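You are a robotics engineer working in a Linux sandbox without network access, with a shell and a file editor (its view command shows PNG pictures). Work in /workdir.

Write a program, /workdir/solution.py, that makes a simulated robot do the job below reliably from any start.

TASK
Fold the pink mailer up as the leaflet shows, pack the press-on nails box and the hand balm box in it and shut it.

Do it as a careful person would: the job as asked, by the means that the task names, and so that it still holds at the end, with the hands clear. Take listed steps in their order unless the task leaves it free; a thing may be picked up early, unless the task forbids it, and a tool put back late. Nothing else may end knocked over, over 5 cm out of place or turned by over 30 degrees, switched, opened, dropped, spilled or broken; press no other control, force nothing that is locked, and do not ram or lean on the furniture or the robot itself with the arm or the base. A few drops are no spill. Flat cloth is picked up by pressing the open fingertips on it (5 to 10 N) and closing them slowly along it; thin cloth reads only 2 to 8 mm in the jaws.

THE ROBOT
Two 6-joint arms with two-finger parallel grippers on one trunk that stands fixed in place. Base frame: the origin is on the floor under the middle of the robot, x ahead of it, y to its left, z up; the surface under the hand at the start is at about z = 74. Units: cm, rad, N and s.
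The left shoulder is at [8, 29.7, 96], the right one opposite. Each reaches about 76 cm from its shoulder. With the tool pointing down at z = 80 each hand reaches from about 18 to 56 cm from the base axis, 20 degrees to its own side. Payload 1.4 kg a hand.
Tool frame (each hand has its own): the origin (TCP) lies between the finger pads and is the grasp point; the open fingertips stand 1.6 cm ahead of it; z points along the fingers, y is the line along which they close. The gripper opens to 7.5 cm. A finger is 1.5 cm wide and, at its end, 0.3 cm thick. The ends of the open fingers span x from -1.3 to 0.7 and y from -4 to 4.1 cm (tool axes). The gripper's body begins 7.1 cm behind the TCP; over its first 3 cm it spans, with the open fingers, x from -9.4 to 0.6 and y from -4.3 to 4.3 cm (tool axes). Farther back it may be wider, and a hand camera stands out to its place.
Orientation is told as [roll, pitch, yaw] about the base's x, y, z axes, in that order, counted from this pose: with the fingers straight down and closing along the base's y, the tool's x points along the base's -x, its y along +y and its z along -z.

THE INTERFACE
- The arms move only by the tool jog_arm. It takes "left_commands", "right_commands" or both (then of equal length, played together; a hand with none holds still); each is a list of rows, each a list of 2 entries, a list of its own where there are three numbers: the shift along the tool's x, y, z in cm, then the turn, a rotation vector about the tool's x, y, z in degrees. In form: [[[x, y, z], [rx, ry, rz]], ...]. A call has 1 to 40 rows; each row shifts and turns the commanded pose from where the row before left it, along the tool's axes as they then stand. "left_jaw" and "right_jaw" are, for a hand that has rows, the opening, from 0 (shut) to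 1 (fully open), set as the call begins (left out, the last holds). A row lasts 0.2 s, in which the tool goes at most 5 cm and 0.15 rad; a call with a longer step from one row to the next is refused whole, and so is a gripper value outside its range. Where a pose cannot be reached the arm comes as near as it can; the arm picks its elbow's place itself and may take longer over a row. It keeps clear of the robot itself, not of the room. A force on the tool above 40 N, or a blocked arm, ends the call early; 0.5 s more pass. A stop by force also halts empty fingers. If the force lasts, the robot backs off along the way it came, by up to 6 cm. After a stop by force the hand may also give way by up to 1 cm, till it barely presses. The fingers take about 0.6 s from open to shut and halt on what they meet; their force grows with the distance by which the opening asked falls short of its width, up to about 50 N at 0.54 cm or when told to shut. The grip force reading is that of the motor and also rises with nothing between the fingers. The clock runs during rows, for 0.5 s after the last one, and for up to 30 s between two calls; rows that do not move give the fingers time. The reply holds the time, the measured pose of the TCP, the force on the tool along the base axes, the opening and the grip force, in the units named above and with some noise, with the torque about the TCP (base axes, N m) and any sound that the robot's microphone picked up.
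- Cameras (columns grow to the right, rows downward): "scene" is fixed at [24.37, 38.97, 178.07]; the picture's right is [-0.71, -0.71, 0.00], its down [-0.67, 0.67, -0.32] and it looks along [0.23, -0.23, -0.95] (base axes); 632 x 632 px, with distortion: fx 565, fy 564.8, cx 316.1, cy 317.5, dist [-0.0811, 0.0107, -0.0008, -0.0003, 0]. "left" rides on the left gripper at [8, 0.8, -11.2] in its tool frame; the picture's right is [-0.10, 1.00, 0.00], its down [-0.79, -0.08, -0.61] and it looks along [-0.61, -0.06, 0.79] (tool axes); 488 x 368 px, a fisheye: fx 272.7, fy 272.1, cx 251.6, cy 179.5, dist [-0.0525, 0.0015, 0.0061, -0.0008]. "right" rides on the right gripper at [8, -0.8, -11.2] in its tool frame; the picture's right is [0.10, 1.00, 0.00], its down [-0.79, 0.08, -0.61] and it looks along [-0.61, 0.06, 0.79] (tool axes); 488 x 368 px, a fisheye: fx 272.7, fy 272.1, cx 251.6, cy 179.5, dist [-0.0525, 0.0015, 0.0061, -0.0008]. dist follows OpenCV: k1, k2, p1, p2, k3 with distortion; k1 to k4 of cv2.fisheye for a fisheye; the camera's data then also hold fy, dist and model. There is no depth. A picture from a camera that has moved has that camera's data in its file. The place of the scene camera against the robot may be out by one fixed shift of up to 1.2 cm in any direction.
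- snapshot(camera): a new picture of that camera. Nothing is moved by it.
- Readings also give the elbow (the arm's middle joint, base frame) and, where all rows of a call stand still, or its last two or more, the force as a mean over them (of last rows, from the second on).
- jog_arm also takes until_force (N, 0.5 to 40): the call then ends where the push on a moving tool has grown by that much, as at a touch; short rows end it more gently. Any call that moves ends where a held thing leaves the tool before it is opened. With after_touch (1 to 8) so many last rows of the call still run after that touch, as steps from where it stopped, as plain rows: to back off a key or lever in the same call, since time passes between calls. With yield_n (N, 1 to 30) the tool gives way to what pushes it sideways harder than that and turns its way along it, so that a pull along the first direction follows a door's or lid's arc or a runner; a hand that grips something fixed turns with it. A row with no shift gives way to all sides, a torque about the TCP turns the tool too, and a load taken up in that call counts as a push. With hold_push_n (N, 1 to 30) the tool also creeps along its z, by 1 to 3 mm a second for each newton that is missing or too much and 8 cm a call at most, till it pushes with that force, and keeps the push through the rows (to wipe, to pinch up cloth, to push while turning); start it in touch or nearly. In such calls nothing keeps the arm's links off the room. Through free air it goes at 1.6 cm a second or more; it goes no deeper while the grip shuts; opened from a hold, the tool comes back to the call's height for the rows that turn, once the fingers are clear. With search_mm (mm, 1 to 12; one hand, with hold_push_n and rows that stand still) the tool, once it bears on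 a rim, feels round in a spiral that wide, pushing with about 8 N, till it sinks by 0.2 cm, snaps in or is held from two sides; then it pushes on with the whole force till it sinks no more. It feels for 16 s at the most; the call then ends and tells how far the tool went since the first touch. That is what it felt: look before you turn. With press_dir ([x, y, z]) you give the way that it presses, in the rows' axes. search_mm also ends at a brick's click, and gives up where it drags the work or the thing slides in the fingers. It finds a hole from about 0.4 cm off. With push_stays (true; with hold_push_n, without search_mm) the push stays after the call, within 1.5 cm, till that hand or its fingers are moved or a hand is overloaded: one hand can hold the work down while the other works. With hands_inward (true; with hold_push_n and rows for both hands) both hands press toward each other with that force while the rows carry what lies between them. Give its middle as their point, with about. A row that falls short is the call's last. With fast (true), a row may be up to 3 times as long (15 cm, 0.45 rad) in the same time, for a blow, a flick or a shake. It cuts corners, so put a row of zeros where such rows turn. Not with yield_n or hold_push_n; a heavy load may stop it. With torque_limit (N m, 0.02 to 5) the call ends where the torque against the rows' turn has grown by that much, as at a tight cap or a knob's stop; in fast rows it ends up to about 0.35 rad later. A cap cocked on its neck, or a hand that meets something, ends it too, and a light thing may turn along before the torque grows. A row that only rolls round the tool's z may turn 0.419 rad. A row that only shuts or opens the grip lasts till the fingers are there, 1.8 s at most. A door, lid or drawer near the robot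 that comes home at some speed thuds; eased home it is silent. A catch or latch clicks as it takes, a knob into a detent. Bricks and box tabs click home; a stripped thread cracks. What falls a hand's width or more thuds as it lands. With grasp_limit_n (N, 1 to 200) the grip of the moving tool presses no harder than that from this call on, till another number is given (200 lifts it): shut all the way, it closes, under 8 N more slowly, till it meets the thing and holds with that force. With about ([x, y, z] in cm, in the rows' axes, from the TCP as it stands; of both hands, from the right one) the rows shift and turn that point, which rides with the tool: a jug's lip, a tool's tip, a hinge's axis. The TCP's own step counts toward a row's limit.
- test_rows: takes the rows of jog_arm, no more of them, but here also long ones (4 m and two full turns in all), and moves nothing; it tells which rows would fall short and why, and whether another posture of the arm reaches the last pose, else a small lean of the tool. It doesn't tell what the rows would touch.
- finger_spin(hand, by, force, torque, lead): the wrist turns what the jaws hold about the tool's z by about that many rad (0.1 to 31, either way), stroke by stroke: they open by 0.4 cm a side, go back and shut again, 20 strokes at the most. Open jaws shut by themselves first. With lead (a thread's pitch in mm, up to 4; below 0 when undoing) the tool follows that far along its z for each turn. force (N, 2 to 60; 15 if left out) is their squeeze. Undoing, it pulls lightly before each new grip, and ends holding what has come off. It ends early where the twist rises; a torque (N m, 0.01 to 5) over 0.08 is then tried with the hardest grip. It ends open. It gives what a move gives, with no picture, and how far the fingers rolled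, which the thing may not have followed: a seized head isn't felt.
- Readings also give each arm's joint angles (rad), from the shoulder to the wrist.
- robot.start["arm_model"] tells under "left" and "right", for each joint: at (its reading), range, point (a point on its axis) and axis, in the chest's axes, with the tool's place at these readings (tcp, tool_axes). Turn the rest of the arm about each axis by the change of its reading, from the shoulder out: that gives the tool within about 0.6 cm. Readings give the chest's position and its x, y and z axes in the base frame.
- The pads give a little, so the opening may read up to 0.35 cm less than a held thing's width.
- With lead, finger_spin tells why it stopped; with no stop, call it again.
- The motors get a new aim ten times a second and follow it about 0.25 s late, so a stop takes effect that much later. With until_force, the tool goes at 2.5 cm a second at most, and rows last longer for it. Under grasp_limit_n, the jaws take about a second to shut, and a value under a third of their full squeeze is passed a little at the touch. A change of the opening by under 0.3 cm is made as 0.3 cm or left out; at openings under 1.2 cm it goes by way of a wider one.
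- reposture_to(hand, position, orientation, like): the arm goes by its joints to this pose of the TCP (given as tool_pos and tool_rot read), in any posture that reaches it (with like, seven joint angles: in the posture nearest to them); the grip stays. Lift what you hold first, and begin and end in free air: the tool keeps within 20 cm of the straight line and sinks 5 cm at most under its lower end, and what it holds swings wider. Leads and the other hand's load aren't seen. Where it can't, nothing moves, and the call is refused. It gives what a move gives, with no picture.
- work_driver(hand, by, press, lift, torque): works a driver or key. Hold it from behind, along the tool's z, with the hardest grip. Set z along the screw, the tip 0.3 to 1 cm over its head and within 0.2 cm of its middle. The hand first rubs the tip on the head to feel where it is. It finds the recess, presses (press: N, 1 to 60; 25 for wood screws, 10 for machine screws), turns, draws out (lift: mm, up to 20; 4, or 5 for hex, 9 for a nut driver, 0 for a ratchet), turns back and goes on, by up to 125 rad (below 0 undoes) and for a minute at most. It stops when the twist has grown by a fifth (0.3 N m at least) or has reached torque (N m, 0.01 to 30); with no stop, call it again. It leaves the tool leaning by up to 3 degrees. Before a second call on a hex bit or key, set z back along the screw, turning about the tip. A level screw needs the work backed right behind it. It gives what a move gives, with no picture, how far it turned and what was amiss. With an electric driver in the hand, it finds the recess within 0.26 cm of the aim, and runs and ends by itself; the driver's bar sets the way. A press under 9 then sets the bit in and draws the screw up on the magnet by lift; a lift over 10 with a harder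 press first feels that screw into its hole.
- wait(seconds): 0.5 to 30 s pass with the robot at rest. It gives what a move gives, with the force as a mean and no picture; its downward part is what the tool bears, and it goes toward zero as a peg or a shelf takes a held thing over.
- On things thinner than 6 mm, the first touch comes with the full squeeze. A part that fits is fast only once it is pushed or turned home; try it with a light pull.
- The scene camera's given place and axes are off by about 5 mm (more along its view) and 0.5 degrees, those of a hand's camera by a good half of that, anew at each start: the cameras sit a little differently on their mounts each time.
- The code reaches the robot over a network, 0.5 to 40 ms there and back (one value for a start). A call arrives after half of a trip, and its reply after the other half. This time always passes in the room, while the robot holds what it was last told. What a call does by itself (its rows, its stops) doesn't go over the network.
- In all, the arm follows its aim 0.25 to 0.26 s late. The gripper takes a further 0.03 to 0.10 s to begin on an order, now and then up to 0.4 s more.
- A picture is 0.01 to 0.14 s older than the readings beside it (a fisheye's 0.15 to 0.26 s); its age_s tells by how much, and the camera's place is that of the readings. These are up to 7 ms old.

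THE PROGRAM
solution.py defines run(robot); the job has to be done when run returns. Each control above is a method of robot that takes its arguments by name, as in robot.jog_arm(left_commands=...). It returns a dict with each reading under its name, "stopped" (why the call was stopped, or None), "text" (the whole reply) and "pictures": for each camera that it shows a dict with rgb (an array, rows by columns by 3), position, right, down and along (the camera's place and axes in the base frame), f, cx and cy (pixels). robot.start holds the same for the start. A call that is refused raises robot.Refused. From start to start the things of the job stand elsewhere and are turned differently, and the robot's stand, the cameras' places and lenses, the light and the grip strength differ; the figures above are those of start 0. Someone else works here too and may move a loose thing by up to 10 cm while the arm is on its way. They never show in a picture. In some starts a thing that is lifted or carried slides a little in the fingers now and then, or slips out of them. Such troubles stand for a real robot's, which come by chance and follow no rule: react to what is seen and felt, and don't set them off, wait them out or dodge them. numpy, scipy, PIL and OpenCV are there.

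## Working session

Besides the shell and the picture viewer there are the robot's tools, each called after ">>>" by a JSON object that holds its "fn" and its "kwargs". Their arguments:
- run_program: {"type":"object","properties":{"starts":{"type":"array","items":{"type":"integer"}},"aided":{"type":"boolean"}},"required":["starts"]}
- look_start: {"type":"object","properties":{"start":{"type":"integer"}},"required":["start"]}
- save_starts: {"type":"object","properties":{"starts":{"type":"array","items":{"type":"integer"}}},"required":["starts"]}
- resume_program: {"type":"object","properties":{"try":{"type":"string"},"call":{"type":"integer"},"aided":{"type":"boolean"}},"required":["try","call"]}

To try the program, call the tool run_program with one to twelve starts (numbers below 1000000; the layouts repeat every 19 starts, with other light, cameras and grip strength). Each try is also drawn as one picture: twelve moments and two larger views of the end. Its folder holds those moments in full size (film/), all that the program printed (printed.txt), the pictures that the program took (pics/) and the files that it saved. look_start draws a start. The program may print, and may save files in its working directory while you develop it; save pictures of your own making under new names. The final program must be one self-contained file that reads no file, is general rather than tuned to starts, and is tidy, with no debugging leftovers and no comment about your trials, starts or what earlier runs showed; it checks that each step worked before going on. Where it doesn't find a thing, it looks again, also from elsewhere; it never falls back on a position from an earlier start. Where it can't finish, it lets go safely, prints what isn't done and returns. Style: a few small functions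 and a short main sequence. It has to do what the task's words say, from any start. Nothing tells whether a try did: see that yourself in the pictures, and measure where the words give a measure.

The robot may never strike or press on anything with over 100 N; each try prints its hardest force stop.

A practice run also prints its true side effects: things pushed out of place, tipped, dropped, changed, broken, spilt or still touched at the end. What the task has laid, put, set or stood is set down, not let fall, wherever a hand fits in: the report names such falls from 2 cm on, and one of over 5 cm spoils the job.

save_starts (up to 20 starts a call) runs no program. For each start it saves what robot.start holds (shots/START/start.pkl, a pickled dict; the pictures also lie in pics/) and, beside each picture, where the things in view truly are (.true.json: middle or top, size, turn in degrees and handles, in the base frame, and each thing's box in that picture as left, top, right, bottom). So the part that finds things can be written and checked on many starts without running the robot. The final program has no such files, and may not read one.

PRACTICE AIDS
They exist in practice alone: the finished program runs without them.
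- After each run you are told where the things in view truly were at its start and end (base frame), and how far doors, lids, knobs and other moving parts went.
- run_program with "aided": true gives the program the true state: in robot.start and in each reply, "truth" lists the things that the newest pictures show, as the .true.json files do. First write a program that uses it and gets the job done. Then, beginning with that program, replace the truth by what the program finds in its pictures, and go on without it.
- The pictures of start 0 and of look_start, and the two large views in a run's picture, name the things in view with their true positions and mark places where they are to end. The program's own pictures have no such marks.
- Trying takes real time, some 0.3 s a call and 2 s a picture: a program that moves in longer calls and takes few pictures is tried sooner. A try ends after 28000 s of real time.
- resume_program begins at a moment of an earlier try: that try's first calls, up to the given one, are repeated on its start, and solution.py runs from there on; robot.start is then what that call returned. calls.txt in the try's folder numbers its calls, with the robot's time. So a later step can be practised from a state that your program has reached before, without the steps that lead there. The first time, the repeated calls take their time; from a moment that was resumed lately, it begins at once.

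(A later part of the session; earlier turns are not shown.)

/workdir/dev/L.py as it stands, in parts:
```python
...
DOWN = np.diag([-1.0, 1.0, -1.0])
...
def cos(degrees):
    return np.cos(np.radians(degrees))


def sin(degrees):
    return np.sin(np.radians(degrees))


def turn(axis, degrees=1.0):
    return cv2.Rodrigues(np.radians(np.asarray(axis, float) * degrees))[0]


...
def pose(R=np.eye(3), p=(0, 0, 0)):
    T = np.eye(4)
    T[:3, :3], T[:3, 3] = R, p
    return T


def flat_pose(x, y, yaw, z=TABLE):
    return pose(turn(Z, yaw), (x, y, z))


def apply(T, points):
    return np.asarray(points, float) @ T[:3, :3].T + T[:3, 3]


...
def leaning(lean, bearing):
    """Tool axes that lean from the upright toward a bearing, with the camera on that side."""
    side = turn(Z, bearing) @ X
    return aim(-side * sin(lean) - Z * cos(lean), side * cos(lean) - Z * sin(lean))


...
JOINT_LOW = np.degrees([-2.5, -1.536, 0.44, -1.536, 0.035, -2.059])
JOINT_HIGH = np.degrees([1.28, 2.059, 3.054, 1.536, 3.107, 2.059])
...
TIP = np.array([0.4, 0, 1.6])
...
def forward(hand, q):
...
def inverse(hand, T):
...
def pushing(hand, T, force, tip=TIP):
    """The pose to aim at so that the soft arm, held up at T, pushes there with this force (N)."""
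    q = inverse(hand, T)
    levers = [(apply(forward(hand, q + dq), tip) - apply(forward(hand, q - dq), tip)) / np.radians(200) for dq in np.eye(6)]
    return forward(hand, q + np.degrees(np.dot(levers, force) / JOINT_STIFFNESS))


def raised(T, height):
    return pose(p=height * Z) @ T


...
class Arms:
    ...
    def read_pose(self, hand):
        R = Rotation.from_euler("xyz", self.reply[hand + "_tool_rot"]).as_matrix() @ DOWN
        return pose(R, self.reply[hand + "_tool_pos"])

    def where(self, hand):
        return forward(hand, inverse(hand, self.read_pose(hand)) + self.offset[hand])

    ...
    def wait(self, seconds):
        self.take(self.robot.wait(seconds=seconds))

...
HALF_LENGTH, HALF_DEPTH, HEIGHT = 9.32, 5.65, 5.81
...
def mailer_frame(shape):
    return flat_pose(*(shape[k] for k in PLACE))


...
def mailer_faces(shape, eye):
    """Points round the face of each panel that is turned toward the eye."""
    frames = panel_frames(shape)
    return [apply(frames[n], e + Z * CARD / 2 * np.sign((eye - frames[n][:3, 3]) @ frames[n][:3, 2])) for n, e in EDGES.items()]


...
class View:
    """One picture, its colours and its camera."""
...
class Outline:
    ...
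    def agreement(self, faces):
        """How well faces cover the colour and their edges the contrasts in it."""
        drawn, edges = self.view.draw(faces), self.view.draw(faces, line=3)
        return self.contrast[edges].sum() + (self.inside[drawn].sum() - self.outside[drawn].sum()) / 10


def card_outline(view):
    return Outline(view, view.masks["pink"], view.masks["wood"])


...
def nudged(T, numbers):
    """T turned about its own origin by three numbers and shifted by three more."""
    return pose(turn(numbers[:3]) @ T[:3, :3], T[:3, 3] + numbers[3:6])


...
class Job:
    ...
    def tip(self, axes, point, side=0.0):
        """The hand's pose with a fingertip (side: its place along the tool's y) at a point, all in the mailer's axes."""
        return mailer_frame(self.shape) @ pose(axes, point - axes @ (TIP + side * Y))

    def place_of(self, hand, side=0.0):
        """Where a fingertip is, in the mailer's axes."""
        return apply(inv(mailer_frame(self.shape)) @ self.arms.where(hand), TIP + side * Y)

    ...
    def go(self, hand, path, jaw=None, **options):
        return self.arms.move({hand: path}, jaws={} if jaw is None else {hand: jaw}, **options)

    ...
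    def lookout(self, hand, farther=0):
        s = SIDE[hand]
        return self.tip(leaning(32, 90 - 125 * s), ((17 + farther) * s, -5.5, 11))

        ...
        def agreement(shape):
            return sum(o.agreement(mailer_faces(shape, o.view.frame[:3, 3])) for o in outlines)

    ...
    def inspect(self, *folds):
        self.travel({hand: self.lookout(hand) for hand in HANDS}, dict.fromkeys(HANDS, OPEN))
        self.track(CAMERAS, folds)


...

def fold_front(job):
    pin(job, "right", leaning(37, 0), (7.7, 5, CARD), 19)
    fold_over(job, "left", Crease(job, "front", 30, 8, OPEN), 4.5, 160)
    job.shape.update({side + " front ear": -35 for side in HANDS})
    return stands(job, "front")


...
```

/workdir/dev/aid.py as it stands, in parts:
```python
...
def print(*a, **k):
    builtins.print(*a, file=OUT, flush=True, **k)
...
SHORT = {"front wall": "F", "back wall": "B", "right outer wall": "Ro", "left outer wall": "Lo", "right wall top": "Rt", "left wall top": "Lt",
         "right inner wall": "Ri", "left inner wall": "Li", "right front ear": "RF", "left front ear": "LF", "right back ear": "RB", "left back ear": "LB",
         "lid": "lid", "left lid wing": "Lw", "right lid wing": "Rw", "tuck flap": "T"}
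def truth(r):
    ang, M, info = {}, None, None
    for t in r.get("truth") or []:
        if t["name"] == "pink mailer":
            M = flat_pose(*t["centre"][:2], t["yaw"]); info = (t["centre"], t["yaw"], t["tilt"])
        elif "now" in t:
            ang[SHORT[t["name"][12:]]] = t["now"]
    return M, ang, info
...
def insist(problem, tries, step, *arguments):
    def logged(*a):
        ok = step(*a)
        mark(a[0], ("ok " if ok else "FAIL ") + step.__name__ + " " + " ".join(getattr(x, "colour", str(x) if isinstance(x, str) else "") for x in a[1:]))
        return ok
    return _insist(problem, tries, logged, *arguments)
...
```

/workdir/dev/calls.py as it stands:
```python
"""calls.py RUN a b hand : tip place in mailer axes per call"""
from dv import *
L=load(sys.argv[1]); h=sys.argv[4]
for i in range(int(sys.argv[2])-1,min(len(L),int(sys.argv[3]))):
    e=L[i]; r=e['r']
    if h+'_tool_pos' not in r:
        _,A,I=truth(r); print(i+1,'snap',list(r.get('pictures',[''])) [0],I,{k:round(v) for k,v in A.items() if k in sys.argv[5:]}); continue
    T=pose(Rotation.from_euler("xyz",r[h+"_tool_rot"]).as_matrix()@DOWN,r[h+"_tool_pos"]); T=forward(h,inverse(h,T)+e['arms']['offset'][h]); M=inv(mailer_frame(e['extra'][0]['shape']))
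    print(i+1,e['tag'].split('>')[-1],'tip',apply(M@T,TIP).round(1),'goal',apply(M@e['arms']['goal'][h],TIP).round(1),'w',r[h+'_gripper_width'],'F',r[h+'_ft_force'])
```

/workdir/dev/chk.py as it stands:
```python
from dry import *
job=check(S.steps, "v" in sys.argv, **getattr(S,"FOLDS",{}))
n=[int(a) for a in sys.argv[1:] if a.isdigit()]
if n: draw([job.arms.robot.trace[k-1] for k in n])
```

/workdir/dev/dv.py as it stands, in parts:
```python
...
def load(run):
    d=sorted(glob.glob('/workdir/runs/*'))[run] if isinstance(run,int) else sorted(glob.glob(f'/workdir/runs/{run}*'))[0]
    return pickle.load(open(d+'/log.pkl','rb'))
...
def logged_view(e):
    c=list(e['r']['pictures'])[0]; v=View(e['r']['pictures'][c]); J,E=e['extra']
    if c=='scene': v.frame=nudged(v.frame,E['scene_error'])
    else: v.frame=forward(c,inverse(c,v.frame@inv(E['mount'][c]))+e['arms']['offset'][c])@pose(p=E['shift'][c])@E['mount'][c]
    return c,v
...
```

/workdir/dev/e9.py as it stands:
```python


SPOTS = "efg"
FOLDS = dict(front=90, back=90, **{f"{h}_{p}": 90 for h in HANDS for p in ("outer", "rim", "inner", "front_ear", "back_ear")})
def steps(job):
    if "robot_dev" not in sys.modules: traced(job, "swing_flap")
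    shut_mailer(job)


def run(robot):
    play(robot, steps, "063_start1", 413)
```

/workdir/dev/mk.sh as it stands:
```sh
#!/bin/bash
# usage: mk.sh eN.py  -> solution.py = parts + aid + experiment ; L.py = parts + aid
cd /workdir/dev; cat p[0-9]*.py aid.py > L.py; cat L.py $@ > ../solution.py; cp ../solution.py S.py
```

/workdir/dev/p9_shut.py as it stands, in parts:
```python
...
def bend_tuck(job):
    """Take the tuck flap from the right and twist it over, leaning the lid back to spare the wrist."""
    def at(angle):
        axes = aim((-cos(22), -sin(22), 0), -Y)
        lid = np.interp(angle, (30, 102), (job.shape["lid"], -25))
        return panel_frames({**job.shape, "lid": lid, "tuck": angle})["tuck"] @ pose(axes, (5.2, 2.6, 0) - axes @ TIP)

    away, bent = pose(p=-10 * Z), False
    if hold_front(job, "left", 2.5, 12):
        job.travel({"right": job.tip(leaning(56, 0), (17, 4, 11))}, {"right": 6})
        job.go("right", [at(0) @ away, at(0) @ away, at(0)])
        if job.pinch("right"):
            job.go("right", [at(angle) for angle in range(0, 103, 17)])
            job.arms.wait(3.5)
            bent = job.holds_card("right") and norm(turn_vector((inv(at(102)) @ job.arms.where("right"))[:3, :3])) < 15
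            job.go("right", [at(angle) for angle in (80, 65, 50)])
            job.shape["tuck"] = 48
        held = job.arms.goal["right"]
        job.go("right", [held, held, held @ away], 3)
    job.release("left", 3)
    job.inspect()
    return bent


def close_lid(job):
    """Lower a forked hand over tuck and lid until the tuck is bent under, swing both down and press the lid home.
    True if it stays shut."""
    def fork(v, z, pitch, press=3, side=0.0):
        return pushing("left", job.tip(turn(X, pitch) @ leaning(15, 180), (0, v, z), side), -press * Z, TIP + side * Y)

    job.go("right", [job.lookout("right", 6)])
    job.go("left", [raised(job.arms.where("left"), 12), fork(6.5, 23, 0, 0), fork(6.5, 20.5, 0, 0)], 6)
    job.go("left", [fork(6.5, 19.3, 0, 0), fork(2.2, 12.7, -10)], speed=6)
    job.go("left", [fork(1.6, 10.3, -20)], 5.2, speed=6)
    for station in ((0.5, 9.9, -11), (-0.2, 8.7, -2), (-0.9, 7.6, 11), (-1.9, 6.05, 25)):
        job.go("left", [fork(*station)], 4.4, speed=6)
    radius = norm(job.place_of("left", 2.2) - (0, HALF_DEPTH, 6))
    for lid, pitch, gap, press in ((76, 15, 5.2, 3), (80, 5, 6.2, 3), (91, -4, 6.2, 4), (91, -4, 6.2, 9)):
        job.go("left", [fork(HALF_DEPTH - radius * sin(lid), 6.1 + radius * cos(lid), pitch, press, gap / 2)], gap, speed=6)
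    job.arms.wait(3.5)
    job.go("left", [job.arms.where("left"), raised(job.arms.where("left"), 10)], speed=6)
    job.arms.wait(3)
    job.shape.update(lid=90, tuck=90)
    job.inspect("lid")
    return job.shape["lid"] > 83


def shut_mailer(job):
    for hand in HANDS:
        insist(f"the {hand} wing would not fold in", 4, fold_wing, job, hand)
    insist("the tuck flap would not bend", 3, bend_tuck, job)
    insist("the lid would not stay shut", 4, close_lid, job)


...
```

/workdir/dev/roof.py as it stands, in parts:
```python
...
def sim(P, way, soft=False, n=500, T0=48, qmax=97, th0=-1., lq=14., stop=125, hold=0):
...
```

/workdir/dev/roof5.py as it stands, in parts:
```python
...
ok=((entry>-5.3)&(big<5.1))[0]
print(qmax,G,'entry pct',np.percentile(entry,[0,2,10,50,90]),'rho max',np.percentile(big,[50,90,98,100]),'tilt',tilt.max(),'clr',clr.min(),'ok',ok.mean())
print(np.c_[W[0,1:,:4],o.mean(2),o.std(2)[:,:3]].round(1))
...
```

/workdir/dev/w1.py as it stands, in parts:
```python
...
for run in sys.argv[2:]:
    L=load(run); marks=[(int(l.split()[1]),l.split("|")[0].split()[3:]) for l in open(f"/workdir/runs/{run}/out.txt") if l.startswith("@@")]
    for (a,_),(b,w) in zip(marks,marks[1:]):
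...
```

```bash
cd /workdir/dev; python3 calls.py 064_start1 495 517 left T lid B; ls ../runs/064_start1/film; grep -n "" ../runs/064_start1/calls.txt | sed -n '498,503p' | cut -c1-200
```

```text
495 snap scene ([36.0, 14.6, 74.1], -87.0, 0) {'lid': -5, 'T': 51, 'B': 89}
496 snap left ([36.0, 14.6, 74.1], -87.0, 0) {'lid': -5, 'T': 51, 'B': 89}
497 snap right ([36.0, 14.6, 74.1], -87.0, 0) {'lid': -5, 'T': 51, 'B': 89}
498 wrapped tip [-17.2  -5.2  11.4] goal [-17.   -5.4  11. ] w 7.45 F [0.3, 0.3, -0.9]
499 wrapped tip [ 0.2  6.5 21.2] goal [-0.   6.5 20.5] w 5.96 F [2.1, -0.1, 2.7]
500 wrapped tip [-0.1  2.5 12.2] goal [-0.1  2.1 12.1] w 5.96 F [-4.1, 2.4, 1.1]
501 wrapped tip [ 0.1  3.2 11. ] goal [-0.1  1.9  9.6] w 5.22 F [-4.5, 1.3, 5.6]
502 wrapped tip [ 0.3  2.8 11. ] goal [-0.2  0.4  9.4] w 4.61 F [5.7, -2.7, 7.7]
503 wrapped tip [ 0.5  2.  10.6] goal [-0.3 -0.6  8.2] w 4.63 F [0.9, -0.2, 8.9]
504 wrapped tip [ 0.8  1.3 10. ] goal [-0.5 -1.7  7. ] w 4.68 F [1.0, -0.6, 12.6]
505 wrapped tip [1.  0.3 8.9] goal [-0.7 -3.   5.2] w 4.72 F [-2.6, -0.4, 13.3]
506 wrapped tip [0.9 0.4 8.7] goal [-0.6 -3.2  6. ] w 5.29 F [-4.4, 4.1, 9.2]
507 wrapped tip [0.9 0.2 8.6] goal [-0.5 -3.7  6.2] w 6.23 F [-3.4, 2.7, 8.7]
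508 wrapped tip [0.8 1.4 8.9] goal [-0.4 -3.7  5.6] w 6.21 F [-4.2, 2.9, 16.9]
509 wrapped tip [0.8 1.5 8.6] goal [-1.  -4.7  4.9] w 6.23 F [-0.3, 1.0, 20.3]
510 wait tip [0.8 1.4 8.6] goal [-1.  -4.7  4.9] w 6.23 F [0.5, 0.1, 20.4]
511 wrapped tip [ 0.5  1.6 18.8] goal [ 0.8  1.4 18.6] w 6.19 F [0.3, 0.0, -2.0]
512 wait tip [ 0.5  1.6 18.8] goal [ 0.8  1.4 18.6] w 6.19 F [0.4, 0.5, -2.6]
513 travel tip [-17.4  -5.   11.3] goal [-17.   -5.5  11. ] w 6.19 F [-2.1, -0.9, -0.3]
514 travel tip [-17.3  -5.2  11.3] goal [-17.   -5.5  11. ] w 7.51 F [1.2, -1.4, 0.7]
515 snap scene ([35.7, 17.8, 74.1], -59.0, 0) {'lid': 13, 'T': 50, 'B': 90}
516 snap left ([35.7, 17.8, 74.1], -59.0, 0) {'lid': 13, 'T': 50, 'B': 90}
517 snap right ([35.7, 17.8, 74.1], -59.0, 0) {'lid': 13, 'T': 50, 'B': 90}
00_0s.png
01_37s.png
02_75s.png
03_113s.png
04_155s.png
05_215s.png
06_273s.png
07_377s.png
08_518s.png
09_604s.png
10_669s.png
11_739s.png
498:498 606.1 s jog_arm
499:499 608.8 s jog_arm
500:500 611.0 s jog_arm
501:501 612.1 s jog_arm
502:502 613.0 s jog_arm
503:503 614.5 s jog_arm
```

```bash
cd /workdir && grep -h "wing |" runs/060_start{3,10,14}/out.txt runs/05[6-9]_start*/out.txt runs/062_start5/out.txt | grep -o "lid=-\?[0-9]* Lw.* T=[0-9][0-9]\|Lw.* T=[0-9][0-9]" | tr '\n' ';'; cd dev; cat > roof6.py <<'EOF'
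from roof import *
import sys
np.set_printoptions(suppress=True,linewidth=150,precision=2)
rng=np.random.default_rng(1)
def draw(K):
    U=lambda a,b: a+(b-a)*(rng.permutation(K)+.5)/K
    k=U(.85,1.15); mu=U(.45,.8)
    return dict(mu=mu,mu2=mu*U(1,1.6),mt=U(.2,.4),W=U(.9,1.5),Ml=k*U(11,16),Mt=14*k,ff=U(.13,.2),dv=U(-.5,.5),dz=U(-.35,.35),kv=U(.9,1.8))
def trial(v0,th0,lq=16,T0=50,qmax=99,z0=19.3,show=False,K=200,rest=None):
    W=[(v0,z0+2.5,6,0,0,0),(v0,z0,6,0,0,0)]+(rest or [(2.2,12.7,6,-10,0,3),(2.2,12.7,5.2,-10,0,3),(1.6,10.3,5.2,-20,0,3),(1.6,10.3,4.4,-20,0,3),(.5,9.9,4.4,-11,0,3),(-.2,8.7,4.4,-2,0,3),(-.9,7.6,4.4,11,0,3),(-1.9,6.05,4.4,25,0,3)])
    n=[100 if a[:2]==b[:2] else 450 for a,b in zip(W,W[1:])]
    P=draw(K); o,(big,tilt),entry=sim(P,W,soft=True,n=n,T0=T0,qmax=qmax,stop=118,th0=th0,lq=lq)
    entry=np.nan_to_num(entry,nan=-7)
    print(v0,th0,lq,T0,'entry',np.percentile(entry,[0,5,50]),'rho',np.percentile(big,[50,95,100]),'tilt %.1f clr %.1f'%(tilt.max(),np.nanmin(P['clr'])),'ok',((entry>-5.3)&(big<5.1)).mean())
    if show: print(np.c_[np.array(W)[1:,:4],o.mean(2)].round(1))
if __name__=="__main__":
    trial(6.5,-1,show=True)
    for v0 in (6.0,6.5,7,7.5):
        for th0 in (-6,-3,0,3,6): trial(v0,th0)
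EOF
python3 roof6.py
```

```text
lid=-1 Lw=100 Rw=100 T=52;lid=-1 Lw=101 Rw=100 T=47;lid=-1 Lw=100 Rw=100 T=49;lid=-1 Lw=100 Rw=100 T=49;lid=-7 Lw=100 Rw=75 T=48;6.5 -1 16 50 entry [-3.88 -3.72 -3.48] rho [4.04 4.45 4.69] tilt 0.0 clr 2.1 ok 1.0
[[  6.5  19.3   6.    0.   -0.7  50.3  -0.    3.3  13.5]
 [  2.2  12.7   6.  -10.   20.5 107.3   0.    3.4   7. ]
 [  2.2  12.7   5.2 -10.   23.  112.5   0.    3.4   6.9]
 [  1.6  10.3   5.2 -20.   28.8 117.8   0.1   3.8   5.4]
 [  1.6  10.3   4.4 -20.   28.2 124.8   0.1   3.7   5.5]
 [  0.5   9.9   4.4 -11.   36.  124.7   0.1   3.8   5.6]
 [ -0.2   8.7   4.4  -2.   46.1 124.5   0.1   3.7   5.6]
 [ -0.9   7.6   4.4  11.   58.5 124.3   0.1   3.7   5.6]
 [ -1.9   6.    4.4  25.   72.3 124.    0.1   3.7   5.7]]
6.0 -6 16 50 entry [-7.   -7.   -3.44] rho [5.84 6.39 6.54] tilt 56.6 clr 1.1 ok 0.0
6.0 -3 16 50 entry [-3.72 -3.55 -3.44] rho [4.78 5.34 5.41] tilt 0.0 clr 1.4 ok 0.77
6.0 0 16 50 entry [-3.92 -3.68 -3.48] rho [4.2  4.49 4.7 ] tilt 0.0 clr 1.8 ok 1.0
6.0 3 16 50 entry [-4.17 -3.97 -3.68] rho [3.48 3.96 4.15] tilt 0.0 clr 2.3 ok 1.0
6.0 6 16 50 entry [-5.13 -4.71 -4.01] rho [2.69 3.16 3.49] tilt 0.3 clr 2.9 ok 1.0
6.5 -6 16 50 entry [-7.   -3.6  -3.43] rho [5.12 5.75 5.83] tilt 0.4 clr 1.3 ok 0.46
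6.5 -3 16 50 entry [-3.72 -3.63 -3.45] rho [4.45 4.77 4.94] tilt 0.0 clr 1.7 ok 1.0
6.5 0 16 50 entry [-4.14 -3.79 -3.54] rho [3.84 4.31 4.47] tilt 0.0 clr 2.2 ok 1.0
6.5 3 16 50 entry [-4.67 -4.24 -3.88] rho [2.96 3.54 3.83] tilt 1.6 clr 2.7 ok 1.0
6.5 6 16 50 entry [-7.68 -5.56 -4.56] rho [2.23 2.73 2.83] tilt 4.0 clr 3.2 ok 0.925
7 -6 16 50 entry [-7.   -3.57 -3.44] rho [4.7  5.07 5.11] tilt 0.0 clr 1.8 ok 0.975
7 -3 16 50 entry [-3.95 -3.64 -3.48] rho [4.13 4.64 4.78] tilt 0.0 clr 2.2 ok 1.0
7 0 16 50 entry [-4.07 -3.96 -3.75] rho [3.27 3.97 4.13] tilt 0.1 clr 2.6 ok 1.0
7 3 16 50 entry [-7.18 -4.79 -4.12] rho [2.37 2.88 3.26] tilt 1.8 clr 3.1 ok 0.995
7 6 16 50 entry [-8.02 -7.39 -5.38] rho [1.85 2.34 2.47] tilt 1.6 clr 3.6 ok 0.465
7.5 -6 16 50 entry [-3.73 -3.54 -3.45] rho [4.46 4.93 5.  ] tilt 0.0 clr 2.1 ok 1.0
7.5 -3 16 50 entry [-3.9  -3.82 -3.57] rho [3.67 4.42 4.61] tilt 0.6 clr 2.5 ok 1.0
7.5 0 16 50 entry [-5.5  -4.35 -3.96] rho [2.6  3.49 3.78] tilt 2.7 clr 3.0 ok 0.995
7.5 3 16 50 entry [-8.34 -7.16 -4.79] rho [2.03 2.43 2.59] tilt 4.8 clr 3.5 ok 0.735
7.5 6 16 50 entry [-8.6  -8.32 -7.18] rho [1.55 1.94 2.12] tilt 1.2 clr 3.9 ok 0.09
```

```bash
cd /workdir/dev; cat > roof7.py <<'EOF'
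from roof6 import *
lo,hi,lq,Tlo,Thi,qmax=map(float,sys.argv[1:7]); G=np.array(eval(sys.argv[7]),float); mean=np.array(eval(sys.argv[8]),float).ravel(); NW=len(G)
def drawn(K):
    P=draw(K); U=lambda a,b: a+(b-a)*(rng.permutation(K)+.5)/K
    P['th0']=U(lo,hi); P['T0']=U(Tlo,Thi); return P
def run(X,P):
    K=len(P['mu']); Pk={k:np.tile(v,len(X)) for k,v in P.items()}
    W=np.zeros((len(X),NW,6)); W[:,:,[0,1,3]]=X.reshape(len(X),-1,3); W[:,:,2]=G; W[:,:,3]=np.clip(W[:,:,3],-20,30); W[:,1:,5]=3
    rows=[W[:,0]+[0,3,0,0,0,0],W[:,0]]; n=[250]
    for k in range(1,NW):
        if G[k]!=G[k-1]:
            a=W[:,k-1].copy(); a[:,2]=G[k]; rows.append(a); n.append(100)
        rows.append(W[:,k]); n.append(400)
    o,(big,tilt),entry=sim(Pk,np.repeat(np.stack(rows,1),K,0).transpose(1,2,0),soft=True,n=n,T0=Pk['T0'],qmax=qmax,stop=118,th0=Pk['th0'],lq=lq)
    return np.stack(rows,1),o,big.reshape(-1,K),tilt.reshape(-1,K),np.nan_to_num(entry,nan=-7).reshape(-1,K),np.nan_to_num(Pk['clr']).reshape(-1,K)
sd=np.tile([.6,.5,5],NW)
for it in range(20):
    X=mean+sd*rng.standard_normal((80,len(mean))); W,o,big,tilt,entry,clr=run(X,drawn(32))
    c=(np.log1p(np.exp(4*(-4.7-entry)))/2+4*np.maximum(big-4.5,0)**2+tilt/4+4*np.maximum(1-clr,0)**2+.02*abs(o[-1,2].reshape(-1,32))).mean(1)+(np.diff(X.reshape(len(X),-1,3)[:,1:]/[2,2,15],axis=1)**2).sum((1,2))*.004
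    b=np.argsort(c)[:16]; Xb=X[b]; sd=.75*sd+.25*np.sqrt(((Xb-mean)**2).mean(0)); mean=Xb.mean(0)
P=drawn(600); W,o,big,tilt,entry,clr=run(mean[None],P)
ok=((entry>-5.3)&(big<5.1))[0]
print('entry pct',np.percentile(entry,[0,2,10,50,90]),'rho max',np.percentile(big,[50,90,98,100]),'tilt',tilt.max(),'clr',clr.min(),'ok',ok.mean())
print(np.c_[W[0,1:,:4],o.mean(2),o.std(2)[:,:3]].round(1))
print([(int(a),ok[abs(P['th0']-a)<1].mean().round(2).item()) for a in np.arange(lo+1,hi,2)])
EOF
(python3 roof7.py -8 8 16 46 55 99 "[6,6,6,5.2,4.4,4.4,4.4]" "[(7,18.7,0),(4.5,16.3,-5),(2.2,12.7,-10),(1.6,10.3,-20),(.5,9.9,-11),(-.6,8.1,5),(-1.9,6.05,25)]" > r1.txt &
python3 roof7.py 44 54 85 52 72 120 "[7.5,7.5,6,5.2,4.4,4.4,4.4]" "[(-3,13,-5),(-2,10.5,-15),(-1,9.5,-15),(0,9.3,-15),(0,9,-8),(-.6,8.1,5),(-1.9,6.05,25)]" > r2.txt; wait); cat r1.txt r2.txt
```

```text
entry pct [-4.86 -4.11 -3.84 -3.42 -3.29] rho max [3.66 4.33 4.56 4.77] tilt 0.3809247112646238 clr 1.4436156347057794 ok 1.0
[[  7.8  19.7   6.  -13.    0.   50.6  -0.    2.7  13.    4.6   2.6   0. ]
 [  3.3  16.5   6.  -20.    9.2  67.1  -0.    3.2   9.4   3.4   6.9   0. ]
 [  2.3  14.    6.  -20.   18.1  89.1   0.    3.2   7.4   3.8   6.8   0. ]
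 [  2.3  14.    5.2 -20.   18.6  92.1   0.    3.2   7.7   4.    6.7   0. ]
 [  2.2  10.    5.2 -20.   32.3 117.    0.2   3.5   5.3   5.9   5.5   0.3]
 [  2.2  10.    4.4 -20.   32.1 124.8   0.2   3.4   5.5   6.1   3.    0.3]
 [  1.    8.9   4.4 -10.9  41.8 124.8   0.2   3.4   5.5   6.1   2.8   0.3]
 [ -0.4   7.4   4.4   5.3  58.  124.4   0.2   3.4   5.5   5.7   2.8   0.3]
 [ -1.4   6.1   4.4  24.8  74.7 122.7   0.2   3.5   5.7   4.6   4.    0.3]]
[(-7, 1.0), (-5, 1.0), (-3, 1.0), (-1, 1.0), (1, 1.0), (3, 1.0), (5, 1.0), (7, 1.0)]
entry pct [-8.24 -7.21 -5.85 -3.58 -3.32] rho max [3.6  4.6  5.06 5.49] tilt 13.438654503282603 clr 0.8744104322708365 ok 0.8733333333333333
[[ -4.3  13.4   7.5  -9.5  49.   62.2  -0.    4.6   9.2   2.9   5.8   0. ]
 [  1.1   8.4   7.5  -5.2  58.1  85.2   1.3   3.3   4.7   3.5   6.1   0.3]
 [  1.1   8.4   6.   -5.2  58.7 104.9   1.4   2.7   4.9   3.6   9.8   0.3]
 [  0.2   8.8   6.   -5.3  59.2 104.8   1.4   2.6   4.9   3.7  10.1   0.3]
 [  0.2   8.8   5.2  -5.3  58.7 115.    1.4   2.6   5.2   3.9  11.1   0.4]
 [ -0.3   9.1   5.2  -7.9  56.8 114.9   1.3   2.5   5.2   4.6  12.1   0.4]
 [ -0.3   9.1   4.4  -7.9  56.4 120.7   1.3   2.5   5.5   4.8  13.2   0.4]
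 [ -1.4   8.2   4.4   0.3  63.2 119.4   1.2   2.6   5.7   4.8  14.4   0.4]
 [ -1.3   7.9   4.4   0.3  64.1 119.1   1.2   2.5   5.7   5.1  15.5   0.4]
 [ -2.1   6.3   4.4  30.   79.1 109.4   1.2   3.    6.8   2.4  13.3   0.4]]
[(45, 0.91), (47, 0.94), (49, 0.95), (51, 0.86), (53, 0.71)]
```

```bash
cd /workdir/dev; cat > roof8.py <<'EOF'
from roof6 import *
def ev(S,lo,hi,lq=16,T=(45,56),qmax=99,K=900,k=0):
    P=draw(K); th0=rng.uniform(lo,hi,K); T0=rng.uniform(*T,K)
    W=[(S[0][0],S[0][1]+3,S[0][3],S[0][2],0,0),(*S[0][:2],S[0][3],S[0][2],0,0)]; n=[250]
    for a,b in zip(S,S[1:]):
        if a[3]!=b[3]: W.append((*a[:2],b[3],a[2],0,3)); n.append(100)
        W.append((*b[:2],b[3],b[2],0,3)); n.append(420)
    o,(big,tilt),entry=sim(P,W,soft=True,n=n,T0=T0,qmax=qmax,stop=118,th0=th0,lq=lq); entry=np.nan_to_num(entry,nan=-7)
    ok=(entry>-5.2)&(big<5.0)&(tilt<3)&(np.nan_to_num(P['clr'])>.6)
    print(" ".join(f"{a}:{ok[abs(th0-a)<1.5].mean():.2f}/{big[abs(th0-a)<1.5].mean():.1f}" for a in range(lo+2,hi,3)))
tail=[(1.6,10.3,-20,5.2),(.5,9.9,-11,4.4),(-.2,8.7,-2,4.4),(-.9,7.6,11,4.4),(-1.9,6.05,25,4.4)]
tail2=[(2,10.1,-20,5.2),(.8,9.3,-11,4.4),(-.5,7.6,6,4.4),(-1.7,6.05,25,4.4)]
ev([(6.5,19.3,0,6),(2.2,12.7,-10,6)]+tail,-14,19)
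ev([(7.8,19.7,-15,6),(3.3,16.5,-20,6),(2.3,14,-20,6)]+tail,-14,19)
ev([(7.8,19.7,-15,6),(3.3,16.5,-20,6),(2.3,14,-20,6)]+tail2,-14,19)
ev([(8,19.5,-20,6),(3.3,16.5,-20,6),(2.3,14,-20,6)]+tail2,-14,19)
ev([(8,19.5,-20,6),(3.3,16.5,-20,6),(2.3,14,-20,6)]+tail2,-5,25,lq=85,T=(50,75),qmax=122)
EOF
python3 roof8.py
```

```text
-12:0.00/7.0 -9:0.01/6.2 -6:0.38/5.1 -3:0.91/4.5 0:1.00/3.8 3:1.00/3.0 6:0.87/2.2 9:0.33/1.8 12:0.01/1.3 15:0.00/0.9 18:0.00/0.6
-12:0.23/5.4 -9:0.84/4.7 -6:1.00/4.3 -3:1.00/3.9 0:1.00/3.6 3:1.00/3.2 6:1.00/2.8 9:0.93/2.4 12:0.74/2.1 15:0.32/1.8 18:0.08/1.7
-12:0.16/5.5 -9:0.87/4.7 -6:1.00/4.3 -3:1.00/4.0 0:1.00/3.7 3:1.00/3.2 6:1.00/2.8 9:0.93/2.4 12:0.78/2.1 15:0.45/1.8 18:0.21/1.7
-12:0.32/5.1 -9:0.94/4.5 -6:0.99/4.3 -3:1.00/3.9 0:1.00/3.5 3:1.00/3.1 6:0.99/2.8 9:0.96/2.4 12:0.75/2.0 15:0.44/1.8 18:0.15/1.6
-3:1.00/4.0 0:1.00/3.8 3:0.99/3.4 6:1.00/3.2 9:0.98/2.8 12:0.99/2.5 15:0.85/2.2 18:0.65/1.8 21:0.34/1.4 24:0.07/1.0
```

```bash
cd /workdir/dev; sed -i 's/^ev(/#ev(/' roof8.py; cat > roof9.py <<'EOF'
from roof8 import *
A=[(7.9,19.6,-18,6),(3.3,16.5,-20,6),(2.3,14,-20,6)]
for B in ([(-4,13.8,-15,6),(-2.3,11.8,-20,6),(0,10.5,-20,6)],[(-3,13.8,-18,6),(-2.8,12,-20,6),(0,10.5,-20,6)],[(-2.3,14.3,-18,6),(-2.8,12,-20,6),(0,10,-20,6)]):
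    print(B)
    for th in (15,25,35,45,52):
        t=np.clip((th-5)/45,0,1.1); S=[tuple(np.array(a)*(1-t)+np.array(b)*t) for a,b in zip(A,B)]
        S=[(*s[:3],6) for s in S]
        ev(S+tail2,th-2,th+2,lq=85,T=(50,75),qmax=122,K=100)
EOF
python3 roof9.py | tr '\n' ' ' | sed 's/\[/\n[/g'
```

```text
[(-4, 13.8, -15, 6), (-2.3, 11.8, -20, 6), (0, 10.5, -20, 6)] 15:0.74/2.5 25:0.41/2.3 35:0.19/2.5 45:0.01/2.5 52:0.00/1.8 
[(-3, 13.8, -18, 6), (-2.8, 12, -20, 6), (0, 10.5, -20, 6)] 15:0.89/2.5 25:0.41/2.4 35:0.18/2.6 45:0.02/2.6 52:0.00/1.7 
[(-2.3, 14.3, -18, 6), (-2.8, 12, -20, 6), (0, 10, -20, 6)] 15:0.72/2.4 25:0.38/2.2 35:0.14/2.5 45:0.00/2.5 52:0.00/1.7 
```

```bash
cd /workdir/dev; cat > roof9.py <<'EOF'
from roof8 import *
for S in ([(-4.3,13.4,-10,7.5),(1.1,8.4,-5,7.5),(.2,8.8,-5,5.2),(-1.4,8.1,0,4.4),(-2.1,6.3,28,4.4)],
          [(-4.3,13.4,-10,7.5),(1.1,8.4,-5,7.5),(.2,8.8,-5,5.2)]+tail2[2:],
          [(-4.3,13.4,-10,7.5),(1.1,8.4,-5,7.5),(-1,8.1,0,4.4)]+tail2[3:],
          [(-4.3,13.4,-10,7.5),(.8,8.6,-5,7.5)]+tail2[2:]):
    ev(S,36,58,lq=85,T=(50,72),qmax=122,K=600)
EOF
python3 roof9.py
```

```text
38:0.04/5.4 41:0.21/5.2 44:0.59/4.9 47:0.89/4.1 50:0.73/3.4 53:0.30/2.8 56:0.00/2.2
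38:0.01/5.4 41:0.22/5.2 44:0.56/4.9 47:0.91/4.2 50:0.82/3.5 53:0.38/2.8 56:0.01/2.1
38:0.00/5.4 41:0.15/5.3 44:0.47/5.0 47:0.90/4.1 50:0.73/3.5 53:0.18/2.8 56:0.01/2.1
38:0.00/5.4 41:0.22/5.3 44:0.74/4.8 47:0.92/4.2 50:0.72/3.5 53:0.30/2.8 56:0.00/2.2
```

```bash
cd /workdir/dev; python3 - <<'EOF'
s=open('p9_shut.py').read()
a=s.index("def close_lid(job):"); b=s.index("def shut_mailer")
s=s[:a]+'''def fork(job, y, z, pitch, press=3, side=0.0):
    """The left hand astride the lid's edge: one fingertip for the tuck flap, one for the lid."""
    return pushing("left", job.tip(turn(X, pitch) @ leaning(15, 180), (0, y, z), side), -press * Z, TIP + side * Y)


def tuck_in(job):
    """Lower the fork until the tuck flap is bent under the lid and swing both down behind the front wall. False if it jams."""
    job.go("left", [raised(job.arms.where("left"), 12), fork(job, 7.8, 23, -15, 0), fork(job, 7.8, 20.5, -15, 0)], 6)
    job.go("left", [fork(job, 7.8, 19.7, -15, 0)], speed=6)
    for y, z, pitch, gap in ((3.3, 16.5, -20, 6), (2.3, 14, -20, 6), (2, 10.1, -20, 5.2),
                             (0.8, 9.3, -11, 4.4), (-0.5, 7.6, 6, 4.4), (-1.7, 6.05, 25, 4.4)):
        job.go("left", [fork(job, y, z, pitch)], gap, speed=6)
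        if job.place_of("left")[2] > z + 1.5:
            return False
    return True


def close_lid(job):
    """Tuck the lid in and press it home. True if it stays shut."""
    job.go("right", [job.lookout("right", 6)])
    if tuck_in(job):
        radius = norm(job.place_of("left", 2.2) - (0, HALF_DEPTH, 6))
        for lid, pitch, gap, press in ((76, 15, 5.2, 3), (80, 5, 6.2, 3), (91, -4, 6.2, 4), (91, -4, 6.2, 9)):
            job.go("left", [fork(job, HALF_DEPTH - radius * sin(lid), 6.1 + radius * cos(lid), pitch, press, gap / 2)], gap, speed=6)
        job.arms.wait(3.5)
        job.shape.update(lid=90, tuck=90)
    job.go("left", [job.arms.where("left"), raised(job.arms.where("left"), 23 - job.place_of("left")[2])], 6.5, speed=6)
    job.go("left", [raised(job.lookout("left"), 10)])
    job.inspect("lid")
    return job.shape["lid"] > 83


'''+s[b:]
s=s.replace('''        held = job.arms.goal["right"]
''','''        held = job.arms.goal["right"]
''')
s=s.replace('''lid = np.interp(angle, (30, 102), (job.shape["lid"], -25))''','''lid = np.interp(angle, (45, 102), (0, -25))''')
s=s.replace('insist("the lid would not stay shut", 4, close_lid, job)','insist("the lid would not stay shut", 3, close_lid, job)')
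open('p9_shut.py','w').write(s)
EOF
sed -i 's/traced(job, "swing_flap")/traced(job, "close_lid")/' e9.py; ./mk.sh e9.py && python3 chk.py | grep -E "tuck|close" | cut -c1-200; python3 calls.py 063_start6 116 147 left F LF RF | cut -d' ' -f1,3- | cut -c1-100
```

```text
#35 fold_wing:2>swing_flap:19(1) L>tuck:fing=1.0g2 L>left wing:fing=2.3g2
#92 fold_wing:2>swing_flap:19(2) R>tuck:fing=1.1g2 R>right wing:fing=2.2g2
#162 logged:1>bend_tuck:12(1) R>right wing:fing=0.4g14 rJ4=6.5g
#168 logged:1>bend_tuck:15(1) R>right wing:fing=0.1g0
#206 close_lid:3>tuck_in:2(1) lJ4=-14.9f
#207 close_lid:3>tuck_in:3(1) lJ4=-5.0f
#212 close_lid:3>tuck_in:6(1) lJ4=-2.7f L>tuck:fing=2.5g0 L>tuck:body=2.5g1 L>lid:fing=5.5g0 L>lid:body=0.2g0 L>tuck:motor=0.3g1
#229 logged:1>close_lid:6(1) L>right wing:fing=0.8g1 L>tuck:body=1.0g1
116 left ([36.2, 10.6, 74.2], -89.0, 0) {'RF': 0, 'LF': 0, 'F': 16}
117 right ([36.2, 10.6, 74.2], -89.0, 0) {'RF': 0, 'LF': 0, 'F': 16}
118 tip [-16.6  -5.6  11.2] goal [-16.7  -5.7  11. ] w 7.49 F [3.6, -1.2, 1.0]
119 tip [-16.6  -5.6  11.2] goal [-16.7  -5.7  11. ] w 7.49 F [3.5, -1.0, -0.1]
120 tip [-16.6  -5.6  11.2] goal [-16.7  -5.7  11. ] w 7.49 F [2.5, -0.7, 0.7]
121 tip [-2.9 -8.9  8.2] goal [-2.9 -8.6  8.4] w 7.49 F [-2.8, 1.6, -0.9]
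122 tip [-2.8 -8.7  2.2] goal [-2.9 -8.6  2.2] w 7.49 F [0.5, 0.1, 2.8]
123 tip [-2.9 -7.8  0.7] goal [-2.9 -6.6  1. ] w 7.49 F [-4.5, 1.7, 2.0]
124 tip [-2.8 -6.5  1.6] goal [-1.8 -2.1  3.5] w 7.51 F [-8.7, 1.7, -1.1]
125 tip [-2.8 -5.8  2.9] goal [-1.9 -1.2  4.8] w 7.51 F [-6.9, -0.3, -3.6]
126 tip [-2.9 -4.3  4.2] goal [-2.   0.3  6.1] w 7.51 F [-6.1, 0.1, -3.4]
127 tip [-2.9 -1.4  5.2] goal [-2.2  2.2  6.7] w 7.51 F [-8.7, 0.6, 2.0]
128 tip [-2.8 -1.5  5.3] goal [-2.2  1.5  6.4] w 7.51 F [2.3, 0.6, 0.6]
129 tip [-2.7 -1.8  5.3] goal [-2.3  0.8  6.2] w 7.51 F [1.7, 1.1, -0.5]
130 tip [-3.  -1.4  4.3] goal [-2.9  1.9  5.5] w 7.51 F [-9.5, -0.3, 1.8]
131 tip [-3.2 -1.4  2.9] goal [-3.3  3.   4.1] w 7.51 F [-11.3, 0.5, 4.0]
132 tip [-3.3 -1.1  2.7] goal [-3.1  4.6  4.6] w 7.51 F [-11.7, 0.3, 2.4]
133 tip [-3.8  0.   2.7] goal [-2.8  6.   5.1] w 7.51 F [-12.1, 1.6, 0.9]
134 tip [-3.6  0.3  2. ] goal [-2.5  6.2  3.2] w 7.51 F [-13.2, 1.9, 7.1]
135 tip [-3.6  0.4  1.6] goal [-2.   7.4  3. ] w 7.51 F [-13.4, 3.8, 7.8]
136 tip [-3.5  0.5  1.4] goal [-1.6  8.2  2.9] w 7.51 F [-13.0, 5.8, 8.7]
137 tip [-3.3  0.7  1.3] goal [-1.2  8.2  2.8] w 7.51 F [-8.7, 5.4, 6.8]
138 tip [-3.3  0.8  1.3] goal [-1.   8.2  2.8] w 7.51 F [-12.3, 6.9, 8.4]
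139 tip [-3.3  0.9  1.3] goal [-0.7  8.2  2.9] w 7.51 F [-10.6, 6.3, 6.6]
140 tip [-3.3  0.9  1.3] goal [-0.7  8.2  2.9] w 7.51 F [-10.0, 5.1, 7.5]
141 tip [-2.6 -6.   7.5] goal [-2.9 -6.2  7.2] w 7.49 F [4.6, -0.7, 0.1]
142 tip [-2.6 -6.   7.5] goal [-2.9 -6.2  7.2] w 7.49 F [3.3, -0.9, -1.2]
143 tip [-17.   -5.5  11.1] goal [-17.   -5.5  11. ] w 7.49 F [-0.2, -1.6, -1.8]
144 tip [-17.   -5.4  11.2] goal [-17.   -5.5  11. ] w 7.49 F [1.2, -0.6, -1.3]
145 scene ([37.2, 11.0, 74.2], -93.0, 0) {'LF': 0, 'RF': 0, 'F': 77}
146 left ([37.2, 11.0, 74.2], -93.0, 0) {'LF': 0, 'RF': 0, 'F': 77}
147 right ([37.2, 11.0, 74.2], -93.0, 0) {'LF': 0, 'RF': 0, 'F': 77}
```

```bash
cd /workdir/dev; cat > w2.py <<'EOF'
from dv import *
for run in sys.argv[1:]:
    L=load(run); marks=[(int(l.split()[1]),l) for l in open(f"/workdir/runs/{run}/out.txt") if l.startswith("@@")]
    for (a,la),(b,lb) in zip(marks,marks[1:]):
        if "fold_front " not in lb: continue
        out=[]; h="left"
        for i in range(a,b):
            e=L[i]; r=e['r']
            if e['name']=='wait': break
            if e['name']!='jog_arm': continue
            M=inv(mailer_frame(e['extra'][0]['shape']))
            T=pose(Rotation.from_euler("xyz",r[h+"_tool_rot"]).as_matrix()@DOWN,r[h+"_tool_pos"]); T=M@forward(h,inverse(h,T)+e['arms']['offset'][h])
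            f=min((TIP+s*3.75*Y for s in (-1,1)),key=lambda t:apply(T,t)[1]); p=apply(T,f)-(0,-5.65,.15); g=apply(M@e['arms']['goal'][h],f)-(0,-5.65,.15)
            an=np.degrees(np.arctan2(p[2],-p[1]))
            if norm(p[1:])<6.5 and an>40: out.append(f"{an:.0f}/{norm(p[1:]):.1f}/{(g-p)[1]:.1f}")
        t=lambda l:np.array(eval(re.search(r"true \((.*), \d+\)",l)[1].replace("[","").replace("]","")))
        print(run[9:]," ".join(out),(t(lb)-t(la)),re.findall(r" F=\d+",lb))
EOF
python3 w2.py 063_start{0,1,4,6,7,9,21,36}; cat > t9.py <<'EOF'
import robot_dev
from L import *
for x in (32,34,36):
  for lean in (15,25,35):
    out=[]
    for v,z,p in ((7.8,22.5,0),(7.8,22,-8),(7.8,19.7,-8),(7.8,19.7,-15),(3.3,16.5,-20),(2,10,-20),(-1.7,6,25)):
        r=99
        for y,yaw in ((13,-92),(17,-85)):
            A=turn(X,p)@leaning(lean,180); T=flat_pose(x,y,yaw)@pose(A,np.array((0,v,z))-A@TIP); q=inverse("left",T); m=np.minimum(q-JOINT_LOW,JOINT_HIGH-q)
            if m.min()<r: r=m.min(); k=m.argmin()+1
        out.append(f"J{k}={r:.0f}")
    print(x,lean,*out)
EOF
python3 t9.py
```

```text
0 53/4.5/5.4 97/4.3/4.2 96/4.4/3.6 93/4.4/3.1 107/4.2/3.2 130/3.9/2.6 143/3.8/1.8 147/3.8/2.3 150/3.8/2.7 [0.3 0.1 0.1 0. ] [' F=86']
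1 64/3.9/3.5 85/4.0/3.5 94/3.8/4.4 102/3.9/4.5 131/4.0/3.7 140/3.9/3.0 144/3.9/3.4 147/3.9/3.9 150/3.9/4.2 [0.4 0.  0.  0. ] [' F=91']
4 54/4.3/5.0 95/4.3/4.1 113/4.4/3.7 135/4.4/2.6 143/4.3/1.6 148/4.3/1.8 151/4.2/1.9 [ 0.4  0.   0.  -1. ] [' F=91']
6 57/4.3/4.7 96/4.5/3.7 96/4.5/3.0 92/4.4/2.6 99/3.6/3.4 103/2.5/4.5 109/2.5/5.8 129/3.1/6.1 139/2.9/6.0 143/2.9/7.1 145/2.9/7.8 150/3.0/7.6 152/3.1/7.5 153/3.2/7.4 [ 1.1  0.4  0.  -4. ] [' F=111', ' F=77']
7 53/4.3/4.8 95/4.3/3.9 114/4.4/3.5 135/4.5/2.4 142/4.3/1.4 147/4.3/1.6 151/4.3/1.6 [0.4 0.  0.1 0. ] [' F=91']
9 67/4.2/4.5 96/4.3/3.8 113/4.3/3.4 135/4.4/2.3 142/4.3/1.3 147/4.3/1.5 151/4.3/1.6 [ 0.4  0.   0.  -1. ] [' F=91']
21 61/4.2/5.0 92/4.1/4.4 111/4.1/4.2 131/4.1/3.4 140/4.0/2.6 145/4.0/3.0 149/4.0/3.3 [0.2 0.  0.  0. ] [' F=91']
36 41/3.7/3.1 67/3.9/2.7 85/4.0/2.8 92/3.7/3.8 96/3.7/4.4 101/3.7/4.7 127/4.0/4.0 143/4.1/3.0 147/4.1/3.2 150/4.1/3.5 [ 0.4  0.2  0.  -2. ] [' F=89']
32 15 J4=13 J4=3 J4=8 J4=-2 J4=6 J4=21 J3=21
32 25 J4=18 J4=8 J4=13 J4=3 J4=10 J4=26 J3=15
32 35 J4=22 J4=13 J4=18 J4=8 J4=15 J4=30 J3=10
34 15 J4=11 J4=-1 J4=5 J4=-7 J4=3 J4=18 J3=24
34 25 J4=16 J4=5 J4=10 J4=-1 J4=7 J4=23 J3=18
34 35 J4=20 J4=10 J4=15 J4=4 J4=12 J4=27 J3=14
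36 15 J4=8 J4=-5 J4=1 J4=-14 J4=-1 J4=15 J3=28
36 25 J4=13 J4=1 J4=7 J4=-6 J4=4 J4=19 J3=22
36 35 J4=18 J4=6 J4=12 J4=-0 J4=8 J4=24 J3=18
```

```bash
cd /workdir/dev; cat dv.py | head -30; cat > vis3.py <<'EOF'
from dv import *
def logged_view(e):
    c=list(e['r']['pictures'])[0]; v=View(e['r']['pictures'][c]); J,E=e['extra']
    if c=='scene': v.frame=nudged(v.frame,E['scene_error'])
    else: v.frame=forward(c,inverse(c,v.frame@inv(E['mount'][c]))+e['arms']['offset'][c])@pose(p=E['shift'][c])@E['mount'][c]
    return v
if __name__=="__main__":
  for run in sys.argv[1:]:
    L=load(run); n=[int(l.split()[1]) for l in open(f"/workdir/runs/{run}/out.txt") if "fold_front |" in l.replace("  "," ")][0]
    O=[card_outline(logged_view(e)) for e in L[n-3:n]]; sh=L[n-1]['extra'][0]['shape']
    ag=lambda s: sum(o.agreement(mailer_faces(s,o.view.frame[:3,3])) for o in O)
    out=[]
    for ear in (0,-18,-35):
        A=np.arange(51,121,3); sc=[ag({**sh,"front":a,"left front ear":ear,"right front ear":ear}) for a in A]
        out.append(f"ear{ear}: {A[np.argmax(sc)]} ({max(sc):.0f}) <=99: {A[np.argmax(sc[:17])]}")
    print(run,truth(L[n-3]['r'])[1]['F'],truth(L[n-3]['r'])[1].get('LF'),*out)
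EOF
python3 vis3.py 063_start{0,1,6,36}
```

```text
import robot_dev
from L import *
import glob, time, json
def load(run):
    d=sorted(glob.glob('/workdir/runs/*'))[run] if isinstance(run,int) else sorted(glob.glob(f'/workdir/runs/{run}*'))[0]
    return pickle.load(open(d+'/log.pkl','rb'))
NAME={"F":"front","B":"back","lid":"lid","T":"tuck"}
for c,s in (("L","left"),("R","right")):
    NAME.update({c+"o":s+" outer",c+"t":s+" rim",c+"i":s+" inner",c+"F":s+" front ear",c+"B":s+" back ear",c+"w":s+" wing"})
LONG={"pink mailer "+k:NAME[v] for k,v in SHORT.items()}
def true_shape(things_lists, shape=None):
    sh=dict(shape or FLAT); piv={}; c=None
    for T in things_lists:
        for t in T or []:
            if t['name']=='pink mailer': c=t; sh.update(x=t['centre'][0],y=t['centre'][1],yaw=t['yaw'])
            elif 'now' in t: sh[LONG[t['name']]]=t['now']; piv[LONG[t['name']]]=t
    if 'x' not in sh: return sh
    use=[n for n in piv if 'ear' not in n and 'wing' not in n]
    def res(p):
        f=panel_frames(dict(sh,x=p[0],y=p[1],yaw=p[2]))
        return np.concatenate([f[n][:2,3]-piv[n]['pivot'][:2] for n in use]+[[p[0]-sh['x'],p[1]-sh['y'],(p[2]-sh['yaw'])*0.1]])
    p=least_squares(res,[sh['x'],sh['y'],sh['yaw']]).x
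    return dict(sh,x=p[0],y=p[1],yaw=p[2])
def overlay(view,faces,frame=None,col=(255,0,0),im=None,k=1):
    if im is None: im=cv2.resize(view.picture['rgb'][:,:,::-1],None,fx=k,fy=k,interpolation=cv2.INTER_CUBIC)
    for f in faces: cv2.polylines(im,[np.round(((view.pixels(f,frame)+.5)*k-.5)*8).astype(np.int32)],True,col,1,cv2.LINE_AA,3)
    return im
def grid(ims,cols,path='/workdir/v/a.png'):
    ims=list(ims); h,w=ims[0].shape[:2]; ims=[cv2.resize(i,(w,h)) for i in ims]
    while len(ims)%cols: ims.append(ims[0]*0)
063_start0 86.1 -17.4 ear0: 87 (10710) <=99: 87 ear-18: 84 (10923) <=99: 84 ear-35: 87 (10734) <=99: 87
063_start1 90.9 -37.1 ear0: 93 (9676) <=99: 93 ear-18: 93 (9790) <=99: 93 ear-35: 90 (10317) <=99: 90
063_start6 77.1 -0.3 ear0: 78 (10131) <=99: 78 ear-18: 81 (9980) <=99: 81 ear-35: 81 (9855) <=99: 81
063_start36 89.0 -34.0 ear0: 90 (9756) <=99: 90 ear-18: 90 (9839) <=99: 90 ear-35: 90 (10257) <=99: 90
```

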